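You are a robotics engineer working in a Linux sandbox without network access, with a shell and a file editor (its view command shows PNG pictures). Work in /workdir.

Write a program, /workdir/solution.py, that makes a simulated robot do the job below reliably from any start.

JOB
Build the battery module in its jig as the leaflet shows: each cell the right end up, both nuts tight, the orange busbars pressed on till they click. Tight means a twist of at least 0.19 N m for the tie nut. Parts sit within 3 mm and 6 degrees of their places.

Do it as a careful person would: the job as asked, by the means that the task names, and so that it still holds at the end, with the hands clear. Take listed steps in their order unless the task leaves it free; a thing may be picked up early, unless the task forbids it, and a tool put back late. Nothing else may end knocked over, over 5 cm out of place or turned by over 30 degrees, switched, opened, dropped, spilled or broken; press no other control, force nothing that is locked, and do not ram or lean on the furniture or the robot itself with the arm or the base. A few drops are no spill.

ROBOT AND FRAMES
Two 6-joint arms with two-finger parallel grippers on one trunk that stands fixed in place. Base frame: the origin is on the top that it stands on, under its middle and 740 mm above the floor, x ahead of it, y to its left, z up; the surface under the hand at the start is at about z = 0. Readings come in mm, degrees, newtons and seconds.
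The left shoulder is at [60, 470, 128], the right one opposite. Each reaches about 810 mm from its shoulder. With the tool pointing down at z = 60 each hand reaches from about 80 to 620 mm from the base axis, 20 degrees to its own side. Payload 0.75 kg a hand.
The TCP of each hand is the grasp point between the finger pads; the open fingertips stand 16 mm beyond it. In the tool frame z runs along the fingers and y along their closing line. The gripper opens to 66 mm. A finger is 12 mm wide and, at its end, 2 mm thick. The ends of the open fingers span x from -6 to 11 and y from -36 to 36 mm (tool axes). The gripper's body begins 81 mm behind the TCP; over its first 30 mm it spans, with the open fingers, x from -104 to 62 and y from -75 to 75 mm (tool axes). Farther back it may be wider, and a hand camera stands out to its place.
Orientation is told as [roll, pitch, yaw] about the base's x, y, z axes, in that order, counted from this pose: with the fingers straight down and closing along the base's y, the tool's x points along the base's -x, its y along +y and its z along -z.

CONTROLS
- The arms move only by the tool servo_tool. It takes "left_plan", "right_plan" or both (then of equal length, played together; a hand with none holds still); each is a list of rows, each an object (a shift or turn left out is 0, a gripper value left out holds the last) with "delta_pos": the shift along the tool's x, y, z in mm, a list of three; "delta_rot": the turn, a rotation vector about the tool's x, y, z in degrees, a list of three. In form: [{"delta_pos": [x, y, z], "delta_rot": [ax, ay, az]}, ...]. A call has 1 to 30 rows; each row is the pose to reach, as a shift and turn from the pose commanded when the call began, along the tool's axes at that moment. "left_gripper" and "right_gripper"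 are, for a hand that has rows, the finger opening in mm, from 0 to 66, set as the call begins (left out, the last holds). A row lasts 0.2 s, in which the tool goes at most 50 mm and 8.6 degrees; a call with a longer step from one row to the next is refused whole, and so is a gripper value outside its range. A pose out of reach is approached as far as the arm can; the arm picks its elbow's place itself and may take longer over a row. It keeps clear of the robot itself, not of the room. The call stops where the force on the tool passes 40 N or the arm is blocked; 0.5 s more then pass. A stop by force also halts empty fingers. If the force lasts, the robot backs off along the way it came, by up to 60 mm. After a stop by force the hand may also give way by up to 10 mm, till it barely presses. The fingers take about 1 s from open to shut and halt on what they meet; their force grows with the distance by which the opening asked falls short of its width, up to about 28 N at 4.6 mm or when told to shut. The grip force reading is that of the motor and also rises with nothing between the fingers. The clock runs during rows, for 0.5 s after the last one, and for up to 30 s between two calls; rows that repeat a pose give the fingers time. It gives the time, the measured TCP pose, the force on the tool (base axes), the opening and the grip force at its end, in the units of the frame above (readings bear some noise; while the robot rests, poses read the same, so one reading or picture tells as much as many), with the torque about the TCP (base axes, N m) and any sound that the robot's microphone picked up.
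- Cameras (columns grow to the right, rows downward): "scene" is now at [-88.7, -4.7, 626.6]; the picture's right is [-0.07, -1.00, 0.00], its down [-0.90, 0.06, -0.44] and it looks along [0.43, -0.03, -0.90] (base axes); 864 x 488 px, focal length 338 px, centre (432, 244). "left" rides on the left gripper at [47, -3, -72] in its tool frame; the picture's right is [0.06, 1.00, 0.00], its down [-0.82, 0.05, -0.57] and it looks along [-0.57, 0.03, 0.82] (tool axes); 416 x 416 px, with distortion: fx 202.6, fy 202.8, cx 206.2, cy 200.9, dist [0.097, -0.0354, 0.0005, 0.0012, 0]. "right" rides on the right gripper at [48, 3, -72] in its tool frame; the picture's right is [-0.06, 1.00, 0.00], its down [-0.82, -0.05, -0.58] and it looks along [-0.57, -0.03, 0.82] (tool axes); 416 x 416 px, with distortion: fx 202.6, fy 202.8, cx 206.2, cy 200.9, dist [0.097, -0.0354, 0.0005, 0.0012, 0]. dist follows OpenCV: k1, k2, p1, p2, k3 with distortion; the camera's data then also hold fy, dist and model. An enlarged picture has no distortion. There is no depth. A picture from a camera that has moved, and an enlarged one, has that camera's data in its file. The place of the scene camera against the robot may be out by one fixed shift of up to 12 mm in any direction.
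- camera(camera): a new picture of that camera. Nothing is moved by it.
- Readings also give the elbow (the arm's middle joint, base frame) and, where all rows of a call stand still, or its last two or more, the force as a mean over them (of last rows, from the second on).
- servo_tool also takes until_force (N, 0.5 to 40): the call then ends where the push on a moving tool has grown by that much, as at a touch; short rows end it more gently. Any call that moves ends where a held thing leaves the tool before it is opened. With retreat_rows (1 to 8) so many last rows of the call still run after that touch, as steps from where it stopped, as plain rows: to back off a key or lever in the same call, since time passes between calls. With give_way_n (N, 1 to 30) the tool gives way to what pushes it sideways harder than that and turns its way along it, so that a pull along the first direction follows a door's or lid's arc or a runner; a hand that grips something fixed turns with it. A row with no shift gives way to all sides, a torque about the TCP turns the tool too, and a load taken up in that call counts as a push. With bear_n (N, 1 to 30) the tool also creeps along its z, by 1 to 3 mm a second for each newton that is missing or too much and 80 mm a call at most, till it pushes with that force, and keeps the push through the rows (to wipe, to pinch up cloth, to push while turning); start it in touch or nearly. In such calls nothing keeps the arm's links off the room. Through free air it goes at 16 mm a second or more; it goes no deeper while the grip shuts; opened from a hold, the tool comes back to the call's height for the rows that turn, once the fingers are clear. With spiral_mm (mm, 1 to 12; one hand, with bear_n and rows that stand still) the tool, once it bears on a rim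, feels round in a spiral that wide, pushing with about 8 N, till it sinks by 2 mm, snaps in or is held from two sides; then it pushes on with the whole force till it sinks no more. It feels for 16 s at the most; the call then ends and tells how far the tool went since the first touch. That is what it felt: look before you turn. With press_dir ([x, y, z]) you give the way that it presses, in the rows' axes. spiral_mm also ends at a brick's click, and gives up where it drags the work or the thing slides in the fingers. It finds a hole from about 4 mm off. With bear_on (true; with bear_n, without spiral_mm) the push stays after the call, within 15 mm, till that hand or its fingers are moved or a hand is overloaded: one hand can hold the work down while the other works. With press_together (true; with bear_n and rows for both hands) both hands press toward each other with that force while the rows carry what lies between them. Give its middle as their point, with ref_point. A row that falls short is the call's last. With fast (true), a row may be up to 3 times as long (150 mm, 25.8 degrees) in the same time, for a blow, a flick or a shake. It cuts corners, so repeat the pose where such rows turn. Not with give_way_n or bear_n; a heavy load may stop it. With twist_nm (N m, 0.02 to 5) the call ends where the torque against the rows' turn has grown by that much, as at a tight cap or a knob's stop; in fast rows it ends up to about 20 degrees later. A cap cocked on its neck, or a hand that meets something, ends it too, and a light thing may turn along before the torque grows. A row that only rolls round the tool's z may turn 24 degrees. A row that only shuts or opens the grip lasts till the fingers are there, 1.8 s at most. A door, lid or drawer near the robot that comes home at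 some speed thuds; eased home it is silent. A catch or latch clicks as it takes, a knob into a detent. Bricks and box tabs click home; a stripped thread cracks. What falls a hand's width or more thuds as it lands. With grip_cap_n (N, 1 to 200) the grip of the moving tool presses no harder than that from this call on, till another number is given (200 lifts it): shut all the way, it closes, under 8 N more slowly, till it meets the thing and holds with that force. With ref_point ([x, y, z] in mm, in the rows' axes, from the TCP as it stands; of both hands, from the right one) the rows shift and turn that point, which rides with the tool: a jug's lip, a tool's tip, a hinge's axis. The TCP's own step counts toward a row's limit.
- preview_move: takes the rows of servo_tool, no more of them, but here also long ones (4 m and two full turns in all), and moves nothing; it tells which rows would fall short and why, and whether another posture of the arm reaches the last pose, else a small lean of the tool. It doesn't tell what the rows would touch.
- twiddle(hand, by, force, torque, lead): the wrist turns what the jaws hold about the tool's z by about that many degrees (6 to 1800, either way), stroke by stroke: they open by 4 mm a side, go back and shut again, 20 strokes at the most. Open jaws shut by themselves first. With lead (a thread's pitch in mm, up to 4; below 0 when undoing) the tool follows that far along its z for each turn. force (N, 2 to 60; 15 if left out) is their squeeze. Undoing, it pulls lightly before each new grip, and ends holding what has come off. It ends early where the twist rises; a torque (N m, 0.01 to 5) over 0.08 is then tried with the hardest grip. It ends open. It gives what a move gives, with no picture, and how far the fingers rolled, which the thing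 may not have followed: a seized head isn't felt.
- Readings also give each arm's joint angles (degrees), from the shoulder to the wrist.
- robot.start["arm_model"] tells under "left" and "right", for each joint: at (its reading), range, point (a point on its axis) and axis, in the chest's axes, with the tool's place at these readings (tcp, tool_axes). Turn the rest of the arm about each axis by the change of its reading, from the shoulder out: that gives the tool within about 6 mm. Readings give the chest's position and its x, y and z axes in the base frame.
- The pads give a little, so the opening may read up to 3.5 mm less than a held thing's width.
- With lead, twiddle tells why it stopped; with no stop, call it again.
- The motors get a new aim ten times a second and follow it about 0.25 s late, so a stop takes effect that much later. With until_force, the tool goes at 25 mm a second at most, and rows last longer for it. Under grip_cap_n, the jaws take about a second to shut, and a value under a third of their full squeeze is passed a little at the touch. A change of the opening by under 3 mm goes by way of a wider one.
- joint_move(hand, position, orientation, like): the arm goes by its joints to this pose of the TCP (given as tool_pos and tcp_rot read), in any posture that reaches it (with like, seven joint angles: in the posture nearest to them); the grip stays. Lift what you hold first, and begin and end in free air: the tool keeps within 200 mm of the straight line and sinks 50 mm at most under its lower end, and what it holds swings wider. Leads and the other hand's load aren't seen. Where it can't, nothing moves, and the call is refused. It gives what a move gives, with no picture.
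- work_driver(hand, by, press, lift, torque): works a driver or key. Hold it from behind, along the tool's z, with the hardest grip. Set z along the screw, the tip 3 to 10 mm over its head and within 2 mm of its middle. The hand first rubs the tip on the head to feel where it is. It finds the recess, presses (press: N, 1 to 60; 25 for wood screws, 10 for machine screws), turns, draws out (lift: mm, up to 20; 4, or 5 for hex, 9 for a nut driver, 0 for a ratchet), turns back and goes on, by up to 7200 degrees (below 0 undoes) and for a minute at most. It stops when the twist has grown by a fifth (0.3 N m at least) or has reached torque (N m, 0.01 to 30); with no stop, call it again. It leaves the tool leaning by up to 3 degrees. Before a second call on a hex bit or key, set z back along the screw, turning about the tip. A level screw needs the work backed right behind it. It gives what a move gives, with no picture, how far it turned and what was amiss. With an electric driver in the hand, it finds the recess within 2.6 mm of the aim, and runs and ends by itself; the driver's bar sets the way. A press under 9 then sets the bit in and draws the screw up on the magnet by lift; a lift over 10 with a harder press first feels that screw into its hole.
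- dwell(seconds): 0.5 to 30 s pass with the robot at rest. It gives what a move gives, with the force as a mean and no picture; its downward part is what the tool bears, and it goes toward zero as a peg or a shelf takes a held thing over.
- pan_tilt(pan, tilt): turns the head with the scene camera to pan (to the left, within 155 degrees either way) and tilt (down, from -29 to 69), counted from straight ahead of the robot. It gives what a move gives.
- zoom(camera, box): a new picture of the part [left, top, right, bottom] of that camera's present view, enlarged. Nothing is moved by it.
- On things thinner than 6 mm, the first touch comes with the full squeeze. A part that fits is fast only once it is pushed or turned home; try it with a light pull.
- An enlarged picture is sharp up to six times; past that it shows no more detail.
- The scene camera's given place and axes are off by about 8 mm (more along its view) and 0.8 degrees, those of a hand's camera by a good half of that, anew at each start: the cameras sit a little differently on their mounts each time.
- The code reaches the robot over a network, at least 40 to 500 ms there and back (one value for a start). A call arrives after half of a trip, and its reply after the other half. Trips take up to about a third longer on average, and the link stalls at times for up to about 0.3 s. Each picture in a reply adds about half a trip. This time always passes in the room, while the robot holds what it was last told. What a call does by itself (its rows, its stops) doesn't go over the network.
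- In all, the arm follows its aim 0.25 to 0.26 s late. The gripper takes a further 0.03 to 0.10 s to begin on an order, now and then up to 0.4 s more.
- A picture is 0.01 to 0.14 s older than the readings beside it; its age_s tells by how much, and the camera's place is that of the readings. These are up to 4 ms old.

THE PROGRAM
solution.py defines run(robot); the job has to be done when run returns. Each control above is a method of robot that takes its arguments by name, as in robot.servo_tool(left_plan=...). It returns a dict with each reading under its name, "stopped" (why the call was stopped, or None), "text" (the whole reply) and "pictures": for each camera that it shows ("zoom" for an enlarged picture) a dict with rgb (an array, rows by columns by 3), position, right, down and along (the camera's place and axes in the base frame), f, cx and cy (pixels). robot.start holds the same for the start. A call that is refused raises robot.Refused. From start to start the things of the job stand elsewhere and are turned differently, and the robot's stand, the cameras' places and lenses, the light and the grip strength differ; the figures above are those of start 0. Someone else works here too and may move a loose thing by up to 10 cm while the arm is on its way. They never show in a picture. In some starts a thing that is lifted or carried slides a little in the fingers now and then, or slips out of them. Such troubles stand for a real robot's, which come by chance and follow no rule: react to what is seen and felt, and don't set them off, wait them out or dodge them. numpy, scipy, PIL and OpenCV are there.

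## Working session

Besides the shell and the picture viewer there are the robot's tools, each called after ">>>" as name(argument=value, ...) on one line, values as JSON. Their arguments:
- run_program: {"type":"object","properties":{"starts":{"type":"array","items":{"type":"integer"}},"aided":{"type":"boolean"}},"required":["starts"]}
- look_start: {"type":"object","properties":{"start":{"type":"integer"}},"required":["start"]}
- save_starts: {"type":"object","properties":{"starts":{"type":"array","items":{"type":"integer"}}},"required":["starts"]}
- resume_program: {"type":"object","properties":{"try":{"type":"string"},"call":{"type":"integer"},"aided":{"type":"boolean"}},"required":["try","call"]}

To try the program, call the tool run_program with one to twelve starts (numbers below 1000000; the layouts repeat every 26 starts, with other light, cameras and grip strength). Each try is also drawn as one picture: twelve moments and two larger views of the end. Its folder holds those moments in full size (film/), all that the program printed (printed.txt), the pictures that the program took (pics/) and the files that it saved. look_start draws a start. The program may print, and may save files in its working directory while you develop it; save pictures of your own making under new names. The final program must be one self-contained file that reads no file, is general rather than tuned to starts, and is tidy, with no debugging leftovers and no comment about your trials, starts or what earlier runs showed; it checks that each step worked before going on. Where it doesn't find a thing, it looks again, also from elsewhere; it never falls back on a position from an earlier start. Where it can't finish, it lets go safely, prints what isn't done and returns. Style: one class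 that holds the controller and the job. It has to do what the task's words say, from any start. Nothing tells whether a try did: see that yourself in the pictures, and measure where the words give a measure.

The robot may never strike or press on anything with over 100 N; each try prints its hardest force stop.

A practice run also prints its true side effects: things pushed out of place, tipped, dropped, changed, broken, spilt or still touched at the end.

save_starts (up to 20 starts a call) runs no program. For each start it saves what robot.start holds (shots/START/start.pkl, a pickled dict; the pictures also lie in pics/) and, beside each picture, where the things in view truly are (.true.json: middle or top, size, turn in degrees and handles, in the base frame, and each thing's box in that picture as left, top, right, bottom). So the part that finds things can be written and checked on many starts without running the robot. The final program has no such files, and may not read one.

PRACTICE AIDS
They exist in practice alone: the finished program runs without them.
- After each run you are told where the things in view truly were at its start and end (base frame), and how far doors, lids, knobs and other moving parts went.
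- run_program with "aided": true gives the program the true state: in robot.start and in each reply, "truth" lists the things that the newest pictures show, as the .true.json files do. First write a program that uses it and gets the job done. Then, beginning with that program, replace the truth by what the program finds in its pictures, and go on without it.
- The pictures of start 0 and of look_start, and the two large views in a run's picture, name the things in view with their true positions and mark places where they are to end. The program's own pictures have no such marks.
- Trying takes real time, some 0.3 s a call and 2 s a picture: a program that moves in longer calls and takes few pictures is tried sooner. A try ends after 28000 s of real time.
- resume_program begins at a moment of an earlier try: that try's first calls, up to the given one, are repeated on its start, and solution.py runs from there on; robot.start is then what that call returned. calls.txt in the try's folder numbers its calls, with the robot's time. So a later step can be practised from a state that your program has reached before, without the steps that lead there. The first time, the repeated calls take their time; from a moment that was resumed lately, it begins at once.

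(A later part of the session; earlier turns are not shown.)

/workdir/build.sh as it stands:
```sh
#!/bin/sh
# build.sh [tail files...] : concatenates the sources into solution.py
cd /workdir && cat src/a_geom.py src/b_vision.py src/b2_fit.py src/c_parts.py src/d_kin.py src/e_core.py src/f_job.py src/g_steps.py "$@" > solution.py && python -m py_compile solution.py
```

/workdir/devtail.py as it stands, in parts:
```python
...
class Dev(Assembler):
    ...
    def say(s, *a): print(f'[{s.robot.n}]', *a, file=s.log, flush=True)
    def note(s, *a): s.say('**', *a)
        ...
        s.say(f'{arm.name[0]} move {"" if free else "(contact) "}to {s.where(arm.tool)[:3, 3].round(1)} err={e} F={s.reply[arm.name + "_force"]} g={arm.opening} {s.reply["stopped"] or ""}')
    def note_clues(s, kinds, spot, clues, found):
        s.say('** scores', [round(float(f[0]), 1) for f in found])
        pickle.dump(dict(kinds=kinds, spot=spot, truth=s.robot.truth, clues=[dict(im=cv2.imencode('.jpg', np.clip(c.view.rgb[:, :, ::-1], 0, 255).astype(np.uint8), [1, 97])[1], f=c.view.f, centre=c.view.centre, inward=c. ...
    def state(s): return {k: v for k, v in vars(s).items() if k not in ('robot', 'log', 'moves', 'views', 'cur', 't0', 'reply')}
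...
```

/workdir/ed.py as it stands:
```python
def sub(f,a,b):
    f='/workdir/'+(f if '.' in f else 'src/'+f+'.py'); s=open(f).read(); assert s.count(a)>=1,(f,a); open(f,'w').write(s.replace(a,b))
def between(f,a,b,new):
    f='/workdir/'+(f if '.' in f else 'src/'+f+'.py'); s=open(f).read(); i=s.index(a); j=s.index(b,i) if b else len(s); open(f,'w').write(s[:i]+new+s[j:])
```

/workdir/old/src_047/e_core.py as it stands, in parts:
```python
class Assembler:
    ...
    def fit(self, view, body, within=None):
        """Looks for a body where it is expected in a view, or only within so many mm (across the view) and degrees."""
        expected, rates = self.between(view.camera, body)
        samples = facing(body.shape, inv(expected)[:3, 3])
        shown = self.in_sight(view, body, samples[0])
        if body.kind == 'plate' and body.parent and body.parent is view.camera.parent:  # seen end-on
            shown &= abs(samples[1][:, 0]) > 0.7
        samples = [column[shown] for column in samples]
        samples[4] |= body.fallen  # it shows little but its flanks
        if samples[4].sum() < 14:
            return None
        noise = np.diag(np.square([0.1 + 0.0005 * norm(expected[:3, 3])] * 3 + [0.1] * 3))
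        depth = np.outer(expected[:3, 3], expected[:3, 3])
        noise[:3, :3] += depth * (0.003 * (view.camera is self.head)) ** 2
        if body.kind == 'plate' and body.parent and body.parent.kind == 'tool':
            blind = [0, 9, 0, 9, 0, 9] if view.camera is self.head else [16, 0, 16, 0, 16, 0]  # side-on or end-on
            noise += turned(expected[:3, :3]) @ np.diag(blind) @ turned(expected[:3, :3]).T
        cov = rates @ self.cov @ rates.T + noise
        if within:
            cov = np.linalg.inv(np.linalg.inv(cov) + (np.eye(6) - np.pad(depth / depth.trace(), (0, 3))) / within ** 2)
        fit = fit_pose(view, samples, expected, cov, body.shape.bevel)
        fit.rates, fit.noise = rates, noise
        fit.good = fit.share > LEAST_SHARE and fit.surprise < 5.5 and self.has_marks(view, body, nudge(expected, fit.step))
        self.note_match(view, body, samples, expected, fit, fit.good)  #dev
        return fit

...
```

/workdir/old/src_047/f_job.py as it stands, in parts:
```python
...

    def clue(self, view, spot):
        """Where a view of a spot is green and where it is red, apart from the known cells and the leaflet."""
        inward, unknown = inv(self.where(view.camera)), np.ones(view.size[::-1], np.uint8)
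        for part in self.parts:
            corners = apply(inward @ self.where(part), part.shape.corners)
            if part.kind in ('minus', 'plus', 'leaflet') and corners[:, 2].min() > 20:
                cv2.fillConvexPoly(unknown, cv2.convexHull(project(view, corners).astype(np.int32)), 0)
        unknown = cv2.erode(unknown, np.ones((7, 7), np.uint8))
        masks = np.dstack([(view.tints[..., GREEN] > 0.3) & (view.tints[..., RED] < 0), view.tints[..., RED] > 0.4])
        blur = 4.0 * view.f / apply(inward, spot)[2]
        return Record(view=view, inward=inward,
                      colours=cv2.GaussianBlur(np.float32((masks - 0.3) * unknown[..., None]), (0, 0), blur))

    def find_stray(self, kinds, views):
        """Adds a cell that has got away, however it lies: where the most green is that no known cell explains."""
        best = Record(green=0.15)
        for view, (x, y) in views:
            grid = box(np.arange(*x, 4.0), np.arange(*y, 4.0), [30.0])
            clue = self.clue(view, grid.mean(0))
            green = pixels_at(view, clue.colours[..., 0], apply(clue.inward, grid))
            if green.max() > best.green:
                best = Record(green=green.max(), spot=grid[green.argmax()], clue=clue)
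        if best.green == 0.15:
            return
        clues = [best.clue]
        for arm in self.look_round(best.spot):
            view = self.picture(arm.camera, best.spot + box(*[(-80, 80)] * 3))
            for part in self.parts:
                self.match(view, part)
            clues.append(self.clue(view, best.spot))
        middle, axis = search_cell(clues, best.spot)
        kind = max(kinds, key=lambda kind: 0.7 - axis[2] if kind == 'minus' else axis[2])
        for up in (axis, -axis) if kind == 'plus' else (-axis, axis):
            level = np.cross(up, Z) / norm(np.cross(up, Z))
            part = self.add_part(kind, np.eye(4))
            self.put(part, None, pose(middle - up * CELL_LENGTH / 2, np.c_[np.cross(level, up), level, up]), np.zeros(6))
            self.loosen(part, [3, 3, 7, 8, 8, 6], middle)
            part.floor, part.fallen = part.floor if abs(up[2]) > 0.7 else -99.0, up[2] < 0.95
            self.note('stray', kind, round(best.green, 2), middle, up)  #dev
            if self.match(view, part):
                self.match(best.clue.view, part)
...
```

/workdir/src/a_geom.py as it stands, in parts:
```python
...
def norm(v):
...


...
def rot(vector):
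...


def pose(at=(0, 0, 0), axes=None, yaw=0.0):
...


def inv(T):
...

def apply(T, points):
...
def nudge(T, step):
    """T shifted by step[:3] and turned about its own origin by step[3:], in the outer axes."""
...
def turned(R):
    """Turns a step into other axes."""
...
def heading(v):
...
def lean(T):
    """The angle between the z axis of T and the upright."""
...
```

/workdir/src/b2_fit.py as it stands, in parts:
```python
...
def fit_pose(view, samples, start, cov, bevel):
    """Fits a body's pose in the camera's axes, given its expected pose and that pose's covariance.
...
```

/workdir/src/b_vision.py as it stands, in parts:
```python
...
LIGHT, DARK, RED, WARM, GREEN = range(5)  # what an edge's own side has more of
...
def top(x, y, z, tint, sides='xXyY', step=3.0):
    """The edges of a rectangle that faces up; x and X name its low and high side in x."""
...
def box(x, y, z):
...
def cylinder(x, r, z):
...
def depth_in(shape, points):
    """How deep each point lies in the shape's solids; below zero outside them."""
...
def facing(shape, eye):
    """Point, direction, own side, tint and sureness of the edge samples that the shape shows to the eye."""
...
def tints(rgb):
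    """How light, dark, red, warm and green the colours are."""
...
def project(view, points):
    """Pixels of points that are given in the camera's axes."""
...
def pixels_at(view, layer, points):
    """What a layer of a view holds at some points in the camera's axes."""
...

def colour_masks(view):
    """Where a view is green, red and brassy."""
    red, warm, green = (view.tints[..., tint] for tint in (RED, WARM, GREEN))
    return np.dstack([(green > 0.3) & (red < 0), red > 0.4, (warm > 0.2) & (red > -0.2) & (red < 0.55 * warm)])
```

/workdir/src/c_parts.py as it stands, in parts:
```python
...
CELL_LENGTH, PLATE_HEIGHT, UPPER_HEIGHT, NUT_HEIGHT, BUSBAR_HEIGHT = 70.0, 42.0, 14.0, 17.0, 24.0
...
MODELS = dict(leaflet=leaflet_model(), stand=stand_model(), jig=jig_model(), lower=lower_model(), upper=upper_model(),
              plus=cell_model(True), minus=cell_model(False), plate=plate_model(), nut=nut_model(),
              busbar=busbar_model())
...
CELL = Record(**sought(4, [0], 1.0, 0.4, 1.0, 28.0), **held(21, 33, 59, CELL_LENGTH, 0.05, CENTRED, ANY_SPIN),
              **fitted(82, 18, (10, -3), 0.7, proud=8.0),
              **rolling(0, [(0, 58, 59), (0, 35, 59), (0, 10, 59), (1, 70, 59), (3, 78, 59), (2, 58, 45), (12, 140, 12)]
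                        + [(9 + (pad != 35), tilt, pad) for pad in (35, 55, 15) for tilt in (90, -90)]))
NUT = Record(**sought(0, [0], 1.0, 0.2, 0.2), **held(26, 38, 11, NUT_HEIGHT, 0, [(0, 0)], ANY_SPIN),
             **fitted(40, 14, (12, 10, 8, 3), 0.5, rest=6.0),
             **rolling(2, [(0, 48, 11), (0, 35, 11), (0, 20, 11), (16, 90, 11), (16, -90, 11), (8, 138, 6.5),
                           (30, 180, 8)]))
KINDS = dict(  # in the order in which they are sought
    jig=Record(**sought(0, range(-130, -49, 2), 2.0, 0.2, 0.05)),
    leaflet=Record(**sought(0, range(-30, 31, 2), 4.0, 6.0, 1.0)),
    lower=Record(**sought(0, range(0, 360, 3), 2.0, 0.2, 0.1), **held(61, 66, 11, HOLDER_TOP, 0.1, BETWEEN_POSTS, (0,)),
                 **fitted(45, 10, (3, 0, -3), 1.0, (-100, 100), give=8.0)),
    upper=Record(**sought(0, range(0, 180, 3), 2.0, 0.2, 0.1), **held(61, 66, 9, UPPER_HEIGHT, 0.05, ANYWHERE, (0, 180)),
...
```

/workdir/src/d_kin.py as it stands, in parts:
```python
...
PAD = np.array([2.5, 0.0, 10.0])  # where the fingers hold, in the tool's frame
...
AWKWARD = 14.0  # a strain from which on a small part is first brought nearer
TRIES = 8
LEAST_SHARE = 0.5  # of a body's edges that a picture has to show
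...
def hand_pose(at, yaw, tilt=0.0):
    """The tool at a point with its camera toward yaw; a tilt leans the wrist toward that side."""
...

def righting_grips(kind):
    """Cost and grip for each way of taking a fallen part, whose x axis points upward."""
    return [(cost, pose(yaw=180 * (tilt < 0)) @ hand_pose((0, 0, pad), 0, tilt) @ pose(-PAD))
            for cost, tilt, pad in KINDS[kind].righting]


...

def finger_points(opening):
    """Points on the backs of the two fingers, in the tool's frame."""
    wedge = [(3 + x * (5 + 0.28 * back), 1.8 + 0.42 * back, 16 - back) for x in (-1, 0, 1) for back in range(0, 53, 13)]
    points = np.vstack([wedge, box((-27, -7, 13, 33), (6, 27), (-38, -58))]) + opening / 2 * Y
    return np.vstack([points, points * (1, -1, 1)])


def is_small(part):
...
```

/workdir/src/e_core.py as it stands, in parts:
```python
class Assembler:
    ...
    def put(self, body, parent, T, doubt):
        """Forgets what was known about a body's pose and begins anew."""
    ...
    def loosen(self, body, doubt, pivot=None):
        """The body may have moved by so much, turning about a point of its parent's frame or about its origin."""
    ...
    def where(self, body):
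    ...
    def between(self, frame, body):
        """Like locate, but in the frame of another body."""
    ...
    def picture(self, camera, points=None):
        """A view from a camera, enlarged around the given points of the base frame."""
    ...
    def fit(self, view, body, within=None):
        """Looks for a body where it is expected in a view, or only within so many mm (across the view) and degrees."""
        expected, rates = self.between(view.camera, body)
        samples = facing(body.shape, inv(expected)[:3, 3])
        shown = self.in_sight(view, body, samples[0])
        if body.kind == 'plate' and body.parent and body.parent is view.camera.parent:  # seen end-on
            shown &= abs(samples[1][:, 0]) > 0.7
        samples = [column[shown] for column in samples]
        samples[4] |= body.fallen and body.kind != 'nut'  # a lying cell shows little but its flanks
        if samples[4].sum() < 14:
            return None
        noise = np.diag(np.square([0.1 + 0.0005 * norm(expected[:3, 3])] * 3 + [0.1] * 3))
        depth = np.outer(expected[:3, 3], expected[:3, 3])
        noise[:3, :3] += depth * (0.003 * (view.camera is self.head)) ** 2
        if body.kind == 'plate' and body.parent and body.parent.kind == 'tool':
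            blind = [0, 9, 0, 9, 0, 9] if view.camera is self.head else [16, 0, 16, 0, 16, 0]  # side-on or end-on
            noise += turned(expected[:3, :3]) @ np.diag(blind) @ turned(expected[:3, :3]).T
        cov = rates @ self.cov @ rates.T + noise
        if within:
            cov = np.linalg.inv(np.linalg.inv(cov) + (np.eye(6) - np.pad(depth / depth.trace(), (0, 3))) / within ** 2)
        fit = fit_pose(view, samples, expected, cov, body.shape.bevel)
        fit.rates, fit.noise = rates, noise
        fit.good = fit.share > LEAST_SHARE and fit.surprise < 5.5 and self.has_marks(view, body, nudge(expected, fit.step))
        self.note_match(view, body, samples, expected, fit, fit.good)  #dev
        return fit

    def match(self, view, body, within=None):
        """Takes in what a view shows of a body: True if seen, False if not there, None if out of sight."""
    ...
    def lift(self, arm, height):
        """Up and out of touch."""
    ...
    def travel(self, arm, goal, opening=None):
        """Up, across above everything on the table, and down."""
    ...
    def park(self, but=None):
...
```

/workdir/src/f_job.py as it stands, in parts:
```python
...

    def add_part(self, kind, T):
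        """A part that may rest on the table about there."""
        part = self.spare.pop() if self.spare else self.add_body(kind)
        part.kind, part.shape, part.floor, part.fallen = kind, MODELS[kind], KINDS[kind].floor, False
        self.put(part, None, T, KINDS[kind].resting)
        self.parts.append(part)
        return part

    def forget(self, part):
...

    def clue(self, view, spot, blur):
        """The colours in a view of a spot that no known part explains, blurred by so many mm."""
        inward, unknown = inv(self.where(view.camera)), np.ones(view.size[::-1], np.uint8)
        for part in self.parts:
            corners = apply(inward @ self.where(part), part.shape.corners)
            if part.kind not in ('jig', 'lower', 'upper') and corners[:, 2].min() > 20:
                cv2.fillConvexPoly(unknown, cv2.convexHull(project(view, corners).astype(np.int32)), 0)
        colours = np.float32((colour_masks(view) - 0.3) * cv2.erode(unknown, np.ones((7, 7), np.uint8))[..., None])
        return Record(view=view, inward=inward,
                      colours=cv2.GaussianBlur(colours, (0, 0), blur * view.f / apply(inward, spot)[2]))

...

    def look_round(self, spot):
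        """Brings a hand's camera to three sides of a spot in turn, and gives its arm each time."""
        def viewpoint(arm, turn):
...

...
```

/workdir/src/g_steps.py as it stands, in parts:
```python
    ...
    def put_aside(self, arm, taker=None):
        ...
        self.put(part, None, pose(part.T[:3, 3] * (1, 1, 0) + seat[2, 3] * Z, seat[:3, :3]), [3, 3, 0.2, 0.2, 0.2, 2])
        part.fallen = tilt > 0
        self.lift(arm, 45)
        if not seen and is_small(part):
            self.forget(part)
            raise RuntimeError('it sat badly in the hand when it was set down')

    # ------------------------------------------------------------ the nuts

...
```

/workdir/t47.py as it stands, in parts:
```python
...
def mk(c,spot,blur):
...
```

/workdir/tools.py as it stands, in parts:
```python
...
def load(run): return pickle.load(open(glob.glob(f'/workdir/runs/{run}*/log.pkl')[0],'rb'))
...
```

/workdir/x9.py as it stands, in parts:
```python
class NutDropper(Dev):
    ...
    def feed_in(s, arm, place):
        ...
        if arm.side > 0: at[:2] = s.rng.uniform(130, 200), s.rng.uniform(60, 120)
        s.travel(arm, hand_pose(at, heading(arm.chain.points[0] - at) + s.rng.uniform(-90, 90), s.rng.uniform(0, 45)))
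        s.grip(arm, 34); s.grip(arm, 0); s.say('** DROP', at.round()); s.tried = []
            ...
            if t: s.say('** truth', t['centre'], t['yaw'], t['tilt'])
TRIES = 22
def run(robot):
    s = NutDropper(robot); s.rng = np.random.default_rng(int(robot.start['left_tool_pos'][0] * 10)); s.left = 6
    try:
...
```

```bash
cd /workdir && python - <<'EOF'
from ed import *
s=open('src/b_vision.py').read(); open('src/b_vision.py','w').write(s[:s.index('\n\ndef colour_masks')])
between('src/d_kin.py','def righting_grips','def finger_points','')
open('src/d2_fallen.py','w').write('''

# ---------------------------------------------------------------- cells and nuts that have fallen
# A fallen part's x axis points upward.  A clue is a view with its camera's pose and its blurred colour masks.

def colour_masks(view):
    """Where a view is green, red and brassy."""
    red, warm, green = (view.tints[..., tint] for tint in (RED, WARM, GREEN))
    return np.dstack([(green > 0.3) & (red < 0), red > 0.4, (warm > 0.2) & (red > -0.2) & (red < 0.55 * warm)])


def colours_at(clues, points):
    return sum(pixels_at(clue.view, clue.colours, apply(clue.inward, points)) for clue in clues)


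def at_rest(kind, tilt):
    """A tilted part on the table, with its middle over the origin."""
    axes = rot(-tilt * Y)
    return pose(-axes[:, 2] * (1, 1, 0) * KINDS[kind].top / 2 - (MODELS[kind].corners @ axes[2]).min() * Z, axes)


def search_cell(clues, near):
    """The middle and the axis of the cell that best covers the green and red of some clues, near a point."""
    random, stations = np.random.default_rng(0), np.linspace(-31, 31, 8)
    draws = np.c_[near + random.uniform(-50, 50, (100000, 3)), random.normal(size=(100000, 3))]
    for spread in (5.0, 3.0, 2.0, 1.0, 0.5, 0.0):
        draws[:, 3:] /= np.linalg.norm(draws[:, 3:], axis=1, keepdims=True)
        colours = colours_at(clues, draws[:, None, :3] + stations[:, None] * draws[:, None, 3:])
        best = draws[np.argsort(-colours[:, :-1, 0].sum(1) - 2 * colours[:, -1, 1])[:60]]
        draws = np.repeat(best, 150, axis=0) + spread * random.normal(size=(9000, 6)) * np.repeat([1, 0.04], 3)
    return best[0, :3], best[0, 3:]


def search_nut(clues, spot):
    """The pose of a nut that rests on a spot: upright if its face is plain, else as its edges fit best."""
    shape, face = MODELS['nut'], np.vstack([cylinder(0, r, [NUT_HEIGHT]) for r in np.arange(5.5, 11)])

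    def fitted_from(T):
        shares, mottles = [], []
        for clue in clues:
            start, axes = clue.inward @ T, turned(clue.inward[:3, :3])
            *samples, sure = facing(shape, inv(start)[:3, 3])
            cov = axes @ np.diag(np.square([2.5, 2.5, 0.5, 1, 1, 8])) @ axes.T
            fit = fit_pose(clue.view, [*samples, sure | True], start, cov, shape.bevel)
            T = inv(clue.inward) @ nudge(start, fit.step)
            shares.append(fit.share)
            mottles.append(pixels_at(clue.view, clue.view.tints[..., LIGHT], apply(clue.inward @ T, face)).std())
        return Record(T=T, share=np.mean(shares), mottle=min(mottles))
    upright = fitted_from(pose(spot))
    if upright.mottle < 0.07:
        return pose(upright.T[:3, 3] * (1, 1, 0) + spot * Z)
    rests = [(180, 0)] + [(tilt, yaw) for tilt in (40, 90) for yaw in range(0, 360, 30)]
    fits = [fitted_from(pose(spot, yaw=yaw) @ at_rest('nut', tilt)) for tilt, yaw in rests]
    return max(fits, key=lambda fit: fit.share).T


def righting_grips(kind):
    """Cost and grip for each way of taking a fallen part."""
    return [(cost, pose(yaw=180 * (tilt < 0)) @ hand_pose((0, 0, pad), 0, tilt) @ pose(-PAD))
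            for cost, tilt, pad in KINDS[kind].righting]


def tilt_after(grip):
    """The tilt at which a part that is held in this way is set down."""
    return 0 if lean(grip) > 98 else 90 if lean(grip) > 20 else 180
''')
sub('build.sh','src/d_kin.py','src/d_kin.py src/d2_fallen.py')
between('src/f_job.py','    def clue(self','    def look_round','''    def clue(self, view, spot):
        """The colours in a view of a spot that no known part explains."""
        inward, unknown = inv(self.where(view.camera)), np.ones(view.size[::-1], np.uint8)
        for part in self.parts:
            corners = apply(inward @ self.where(part), part.shape.corners)
            if part.kind not in ('jig', 'lower', 'upper') and corners[:, 2].min() > 20:
                cv2.fillConvexPoly(unknown, cv2.convexHull(project(view, corners).astype(np.int32)), 0)
        colours = np.float32((colour_masks(view) - 0.3) * cv2.erode(unknown, np.ones((7, 7), np.uint8))[..., None])
        return Record(view=view, inward=inward,
                      colours=cv2.GaussianBlur(colours, (0, 0), 4.0 * view.f / apply(inward, spot)[2]))

    def find_stray(self, kinds, views):
        """Adds a cell or nut that has got away, however it lies: where the most of its colour is unexplained."""
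        spec, best = KINDS[kinds[0]], Record(colour=0.15, spot=None)
        for view, (x, y) in views:
            grid = box(np.arange(*x, 4.0), np.arange(*y, 4.0), [spec.top / 2])
            clue = self.clue(view, grid.mean(0))
            colour = colours_at([clue], grid)[:, spec.colour]
            if colour.max() > best.colour:
                best = Record(colour=colour.max(), spot=grid[colour.argmax()], clue=clue)
        if best.spot is None:
            return
        clues = [best.clue]
        for arm in self.look_round(best.spot):
            view = self.picture(arm.camera, best.spot + box(*[(-80, 80)] * 3))
            for part in self.parts:
                self.match(view, part)
            clues.append(self.clue(view, best.spot))
        self.note_clues(kinds, best.spot, clues)  #dev
        for part in self.stray_cells(kinds, clues, best.spot) if spec is CELL else [self.stray_nut(clues, best.spot)]:
            part.fallen = lean(part.T) > 18
            self.note('stray', part.kind, 0, apply(part.T, spec.top / 2 * Z), part.T[:3, 2])  #dev
            if self.match(view, part):
                self.match(best.clue.view, part)
                break
            self.forget(part)
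        self.park()

    def stray_cells(self, kinds, clues, near):
        """Adds the cell that some clues show, first with one and then with the other end as its top."""
        middle, axis = search_cell(clues, near)
        kind = max(kinds, key=lambda kind: 0.7 - axis[2] if kind == 'minus' else axis[2])
        for up in (axis, -axis) if kind == 'plus' else (-axis, axis):
            level = np.cross(up, Z) / norm(np.cross(up, Z))
            T = pose(middle - up * CELL_LENGTH / 2, np.c_[np.cross(level, up), level, up])
            cell = self.add_part(kind, T, np.zeros(6))
            self.loosen(cell, [3, 3, 7, 8, 8, 6], middle)
            cell.floor = cell.floor if abs(up[2]) > 0.7 else -99.0
            yield cell

    def stray_nut(self, clues, near):
        """Adds the nut that some clues show, on the table or on another part."""
        grid = near * (1, 1, 0) + box(*[np.arange(-70, 70, 2.0)] * 2, np.arange(10, 110, 4.0))
        brass = colours_at(clues, grid)[:, NUT.colour]
        middle = grid[brass > brass.max() - 0.2].mean(0)
        below = middle - np.outer(np.arange(0, middle[2], 0.5), Z)
        solid = np.any([depth_in(part.shape, apply(inv(self.where(part)), below)) > 0 for part in self.parts], axis=0)
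        spot = below[solid.argmax() if solid.any() else -1]
        return self.add_part('nut', search_nut(clues[1:], spot), [2, 2, 1, 1, 1, 8])

''')
sub('src/f_job.py','''    def add_part(self, kind, T):
        """A part that may rest on the table about there."""''','''    def add_part(self, kind, T, doubt=None):
        """A loose part that is about there."""''')
sub('src/f_job.py','self.put(part, None, T, KINDS[kind].resting)','self.put(part, None, T, KINDS[kind].resting if doubt is None else doubt)')
sub('src/e_core.py',"samples[4] |= body.fallen and body.kind != 'nut'  # a lying cell shows little but its flanks","samples[4] |= body.fallen  # it shows little but its flanks")
sub('devtail.py','''def note_clues(s, kinds, spot, clues, found):
        s.say('** scores', [round(float(f[0]), 1) for f in found])
''','''def note_clues(s, kinds, spot, clues):
''')
EOF
./build.sh && cat > t52.py <<'EOF'
exec(open('t47.py').read().split('def trial')[0])
import time
for nm in names:
    s,n,true=nm.split(':'); d=pickle.load(open(f'runs/048_start{s}/clues_{n}.pkl','rb')); near=d['spot']
    clues=[mk(c,near,4.0) for i,c in enumerate(d['clues'])]
    t0=time.time()
    grid = near * (1, 1, 0) + box(*[np.arange(-70, 70, 2.0)] * 2, np.arange(10, 110, 4.0))
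    brass = colours_at(clues, grid)[:, NUT.colour]
    middle = grid[brass > brass.max() - 0.2].mean(0)
    T=search_nut(clues[1:],middle*(1,1,0))
    c=clues[3]; t=c.inward@T; A=turned(c.inward[:3,:3]); sm=list(facing(MODELS['nut'],inv(t)[:3,3])); sm[4]=sm[4]|(lean(T)>18)
    f=fit_pose(c.view,sm,t,A@np.diag(np.square([2,2,1,1,1,8]))@A.T,0.15)
    print(f'{nm:12}',middle-apply(T,8.5*Z)*(1,1,0),round(lean(T)),'WRONG' if abs(lean(T)-int(true))>15 else '',f'{f.share:.2f} {time.time()-t0:.1f}s')
EOF
python t52.py
```

```text
156:71:44    [-0.45  0.98 12.91] 0 WRONG 0.74 0.1s
156:166:44   [-1.08  2.69 14.48] 40  0.89 0.8s
156:225:44   [-21.01  -0.86  13.82] 0 WRONG 0.91 0.1s
156:306:0    [19.76 -7.26 15.18] 0  0.83 0.1s
156:345:180  [-1.29 -0.01 12.18] 179  0.75 0.8s
156:372:180  [-1.58  0.44 12.3 ] 179  0.79 0.8s
156:443:0    [12.46 12.83 14.57] 0  0.69 0.1s
156:479:0    [-0.01  0.06 14.55] 0  0.83 0.1s
157:74:0     [-1.4  -0.42 14.53] 0  0.66 0.1s
159:70:90    [ 17.17 -17.51  14.69] 38 WRONG 0.45 0.8s
159:108:0    [-0.38 -0.31 14.79] 0  0.77 0.1s
159:214:0    [-0.4  -0.26 14.65] 0  0.74 0.1s
161:73:180   [-2.17  0.48 12.54] 178  0.75 0.8s
161:129:180  [-0.62  0.22 12.7 ] 33 WRONG 0.96 0.7s
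161:184:180  [-1.67 -0.59 12.93] 177  0.77 0.7s
161:227:90   [-0.2  -0.07 16.34] 91  0.69 0.8s
161:269:90   [ 2.81 -4.76 15.76] 94  0.66 0.7s
161:328:0    [-4.92 -5.19 14.42] 0  0.66 0.1s
161:416:90   [-2.49 -2.03 14.65] 89  0.76 0.7s
161:476:44   [ 1.54  1.17 14.04] 38  0.82 0.8s
163:70:180   [-20.05  -7.85  13.52] 0 WRONG 0.94 0.1s
163:105:180  [-1.04 -0.14 12.91] 179  0.78 0.8s
163:138:90   [  2.78 -11.55  14.64] 0 WRONG 0.88 0.1s
163:210:0    [-1.32 -0.38 15.06] 0  0.68 0.1s
163:291:0    [-0.  -0.  14.7] 0  0.00 0.1s
166:70:180   [-1.29  0.19 12.62] 178  0.78 0.7s
166:102:90   [-0.9  -0.61 14.28] 89  0.68 0.8s
166:271:0    [16.03  3.17 14.6 ] 0  0.57 0.1s
166:344:180  [-5.04  5.02 12.41] 32 WRONG 0.88 0.8s
166:393:44   [  7.68 -23.17  13.74] 0 WRONG 0.85 0.1s
```

```bash
cd /workdir && cat > t53.py <<'EOF'
exec(open('t47.py').read().split('def trial')[0])
shape, face = MODELS['nut'], np.vstack([cylinder(0, r, [NUT_HEIGHT]) for r in np.arange(5.5, 11)])
def fitted_from(clues,T):
    shares, mottles = [], []
    for clue in clues:
        start, axes = clue.inward @ T, turned(clue.inward[:3, :3])
        *samples, sure = facing(shape, inv(start)[:3, 3])
        cov = axes @ np.diag(np.square([2.5, 2.5, 0.5, 1, 1, 8])) @ axes.T
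        fit = fit_pose(clue.view, [*samples, sure | True], start, cov, shape.bevel)
        T = inv(clue.inward) @ nudge(start, fit.step)
        shares.append(fit.share)
        mottles.append(pixels_at(clue.view, clue.view.tints[..., LIGHT], apply(clue.inward @ T, face)).std())
    return Record(T=T, share=np.mean(shares), mottle=min(mottles))
for nm in sorted(names,key=lambda n:int(n.split(':')[2])):
    s,n,true=nm.split(':'); d=pickle.load(open(f'runs/048_start{s}/clues_{n}.pkl','rb')); near=d['spot']
    clues=[mk(c,near,4.0) for i,c in enumerate(d['clues'])]
    grid = near * (1, 1, 0) + box(*[np.arange(-20, 20, 2.0)] * 2, np.arange(10, 110, 4.0))
    brass = colours_at(clues, grid)[:, NUT.colour]
    middle = grid[(brass > brass.max() - 0.2)&(np.linalg.norm(grid-grid[brass.argmax()],axis=1)<15)].mean(0)
    out=[]
    for tilt in (0,40,90,180):
        fs=[fitted_from(clues[1:],pose(middle*(1,1,0),yaw=yaw)@at_rest('nut',tilt)) for yaw in (range(0,360,30) if tilt%180 else (0,))]
        b=max(fs,key=lambda f:f.share); out.append(f'{tilt}: {b.share:.2f} m{b.mottle:.2f}'+(f' (min {min(f.mottle for f in fs):.2f})' if tilt==40 else ''))
    print(f'{nm:12}',' | '.join(out))
EOF
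python t53.py
```

```text
156:306:0    0: 0.85 m0.01 | 40: 0.69 m0.11 (min 0.05) | 90: 0.51 m0.17 | 180: 0.54 m0.15
156:443:0    0: 0.86 m0.02 | 40: 0.69 m0.06 (min 0.04) | 90: 0.46 m0.20 | 180: 0.61 m0.38
156:479:0    0: 0.83 m0.02 | 40: 0.73 m0.04 (min 0.02) | 90: 0.50 m0.19 | 180: 0.60 m0.40
157:74:0     0: 0.82 m0.01 | 40: 0.78 m0.04 (min 0.04) | 90: 0.49 m0.17 | 180: 0.60 m0.35
159:108:0    0: 0.89 m0.03 | 40: 0.70 m0.05 (min 0.03) | 90: 0.52 m0.26 | 180: 0.67 m0.34
159:214:0    0: 0.86 m0.01 | 40: 0.72 m0.05 (min 0.03) | 90: 0.51 m0.23 | 180: 0.65 m0.34
161:328:0    0: 0.82 m0.01 | 40: 0.79 m0.06 (min 0.05) | 90: 0.50 m0.16 | 180: 0.57 m0.33
163:210:0    0: 0.86 m0.01 | 40: 0.76 m0.08 (min 0.08) | 90: 0.54 m0.28 | 180: 0.70 m0.36
163:291:0    0: 0.86 m0.02 | 40: 0.72 m0.04 (min 0.04) | 90: 0.50 m0.33 | 180: 0.59 m0.39
166:271:0    0: 0.70 m0.17 | 40: 0.90 m0.09 (min 0.09) | 90: 0.51 m0.12 | 180: 0.57 m0.14
156:71:44    0: 0.58 m0.06 | 40: 0.94 m0.03 (min 0.03) | 90: 0.51 m0.06 | 180: 0.53 m0.18
156:166:44   0: 0.68 m0.23 | 40: 0.93 m0.01 (min 0.01) | 90: 0.47 m0.21 | 180: 0.58 m0.21
156:225:44   0: 0.58 m0.10 | 40: 0.90 m0.04 (min 0.01) | 90: 0.54 m0.04 | 180: 0.47 m0.16
161:476:44   0: 0.52 m0.14 | 40: 0.84 m0.07 (min 0.07) | 90: 0.61 m0.08 | 180: 0.42 m0.14
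166:393:44   0: 0.65 m0.12 | 40: 0.94 m0.01 (min 0.01) | 90: 0.50 m0.06 | 180: 0.52 m0.15
159:70:90    0: 0.46 m0.25 | 40: 0.66 m0.08 (min 0.08) | 90: 0.70 m0.20 | 180: 0.49 m0.27
161:227:90   0: 0.49 m0.27 | 40: 0.57 m0.25 (min 0.15) | 90: 0.72 m0.17 | 180: 0.46 m0.24
161:269:90   0: 0.55 m0.28 | 40: 0.60 m0.18 (min 0.12) | 90: 0.63 m0.21 | 180: 0.46 m0.34
161:416:90   0: 0.47 m0.22 | 40: 0.64 m0.11 (min 0.10) | 90: 0.73 m0.17 | 180: 0.47 m0.27
163:138:90   0: 0.40 m0.26 | 40: 0.59 m0.10 (min 0.10) | 90: 0.74 m0.08 | 180: 0.41 m0.27
166:102:90   0: 0.39 m0.20 | 40: 0.51 m0.21 (min 0.07) | 90: 0.69 m0.08 | 180: 0.40 m0.25
156:345:180  0: 0.81 m0.18 | 40: 0.63 m0.32 (min 0.21) | 90: 0.51 m0.16 | 180: 0.76 m0.33
156:372:180  0: 0.85 m0.21 | 40: 0.66 m0.26 (min 0.25) | 90: 0.52 m0.35 | 180: 0.79 m0.33
161:73:180   0: 0.80 m0.15 | 40: 0.68 m0.17 (min 0.14) | 90: 0.56 m0.23 | 180: 0.74 m0.31
161:129:180  0: 0.78 m0.16 | 40: 0.78 m0.18 (min 0.16) | 90: 0.54 m0.18 | 180: 0.71 m0.31
161:184:180  0: 0.80 m0.15 | 40: 0.73 m0.19 (min 0.16) | 90: 0.57 m0.16 | 180: 0.75 m0.31
163:70:180   0: 0.91 m0.23 | 40: 0.74 m0.23 (min 0.23) | 90: 0.51 m0.33 | 180: 0.82 m0.37
163:105:180  0: 0.90 m0.22 | 40: 0.69 m0.25 (min 0.20) | 90: 0.51 m0.29 | 180: 0.79 m0.39
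166:70:180   0: 0.87 m0.13 | 40: 0.78 m0.17 (min 0.14) | 90: 0.55 m0.12 | 180: 0.79 m0.27
166:344:180  0: 0.80 m0.12 | 40: 0.76 m0.14 (min 0.14) | 90: 0.47 m0.10 | 180: 0.74 m0.30
```

```bash
cd /workdir && python - <<'EOF'
from ed import *
between('src/d2_fallen.py','def search_nut','def righting_grips','''def search_nut(clues, spot):
    """How a nut rests on a spot: in the way that best fits its edges; its top face, where it shows, is plain."""
    shape, face = MODELS['nut'], np.vstack([cylinder(0, r, [NUT_HEIGHT]) for r in np.arange(5.5, 11)])

    def graded(tilt, yaw):
        rest, shares, mottles = at_rest('nut', tilt), [], []
        T = pose(spot, yaw=yaw) @ rest
        for clue in clues:
            start, axes = clue.inward @ T, turned(clue.inward[:3, :3])
            *samples, sure = facing(shape, inv(start)[:3, 3])
            cov = axes @ np.diag(np.square([2.5, 2.5, 0.5, 1, 1, 8])) @ axes.T
            fit = fit_pose(clue.view, [*samples, sure | True], start, cov, shape.bevel)
            T = inv(clue.inward) @ nudge(start, fit.step)
            shares.append(fit.share)
            mottles.append(pixels_at(clue.view, clue.view.tints[..., LIGHT], apply(clue.inward @ T, face)).std())
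        foot = T @ inv(rest)
        foot = pose(np.r_[foot[:2, 3], spot[2]], yaw=heading(foot[:3, 0]))
        return np.mean(shares) - 1.5 * min(mottles) * (tilt < 90), foot @ rest
    rests = [(0, 0), (180, 0)] + [(tilt, yaw) for tilt in (40, 90) for yaw in range(0, 360, 30)]
    return max((graded(*rest) for rest in rests), key=lambda result: result[0])[1]


''')
sub('src/f_job.py',"middle = grid[brass > brass.max() - 0.2].mean(0)","middle = grid[(brass > brass.max() - 0.2) & (abs(grid - grid[brass.argmax()]).max(1) < 15)].mean(0)")
EOF
./build.sh && sed -i 's/np.arange(-70, 70, 2.0)/np.arange(-20, 20, 2.0)/; s/middle = grid\[brass > brass.max() - 0.2\].mean(0)/middle = grid[(brass > brass.max() - 0.2) \& (abs(grid - grid[brass.argmax()]).max(1) < 15)].mean(0)/' t52.py && python t52.py | awk '{printf "%s %s %s %s | ", $1,$(NF-3),$(NF-2),$(NF-1)} NR%4==0{print ""}'; ./build.sh devtail.py x9.py
```

```text
156:71:44 12.91] 40 1.00 | 156:166:44 14.48] 40 0.84 | 156:225:44 12.82] 40 0.94 | 156:306:0 14.65] 0 0.77 | 
156:345:180 12.18] 180 0.79 | 156:372:180 ] 180 0.77 | 156:443:0 14.71] 0 0.62 | 156:479:0 14.55] 0 0.83 | 
157:74:0 14.53] 0 0.65 | 159:70:90 15.71] 90 0.73 | 159:108:0 14.79] 0 0.80 | 159:214:0 14.65] 0 0.79 | 
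161:73:180 12.54] 180 0.73 | 161:129:180 ] 180 0.70 | 161:184:180 12.93] 180 0.76 | 161:227:90 16.34] 90 0.69 | 
161:269:90 15.76] 90 0.58 | 161:328:0 14.63] 0 0.66 | 161:416:90 14.65] 90 0.76 | 161:476:44 14.04] 40 0.80 | 
163:70:180 12.21] 180 0.79 | 163:105:180 12.91] 180 0.80 | 163:138:90 14.86] 90 0.65 | 163:210:0 15.06] 0 0.69 | 
163:291:0 15.65] 0 0.74 | 166:70:180 12.62] 180 0.79 | 166:102:90 14.28] 90 0.68 | 166:271:0 40 WRONG 0.89 | 
166:344:180 ] 180 0.72 | 166:393:44 ] 40 0.98 | 
```

```bash
cd /workdir && python - <<'EOF'
from ed import *
sub('src/g_steps.py','''        part.fallen = tilt > 0
        self.lift(arm, 45)
        if not seen and is_small(part):
            self.forget(part)
            raise RuntimeError('it sat badly in the hand when it was set down')
''','''        self.lift(arm, 45)
        if is_small(part) and not seen or part.kind == 'nut' and part.fallen:
            self.forget(part)
            raise RuntimeError('it was set down and needs a new look')
        part.fallen = tilt > 0
''')
sub('src/d_kin.py','TRIES = 8','TRIES = 10')
sub('x9.py','TRIES = 22','TRIES = 26')
sub('x9.py','s.left = 6','s.left = 5')
sub('x9.py',"        s.travel(arm, hand_pose(at,","        if s.rng.uniform() < 0.3: at = apply(s.where(s.built['jig']), (s.rng.uniform(-90, 90), s.rng.uniform(-20, 20), 45))\n        s.travel(arm, hand_pose(at,")
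EOF
./build.sh devtail.py x9.py
```

```text
(no output)
```

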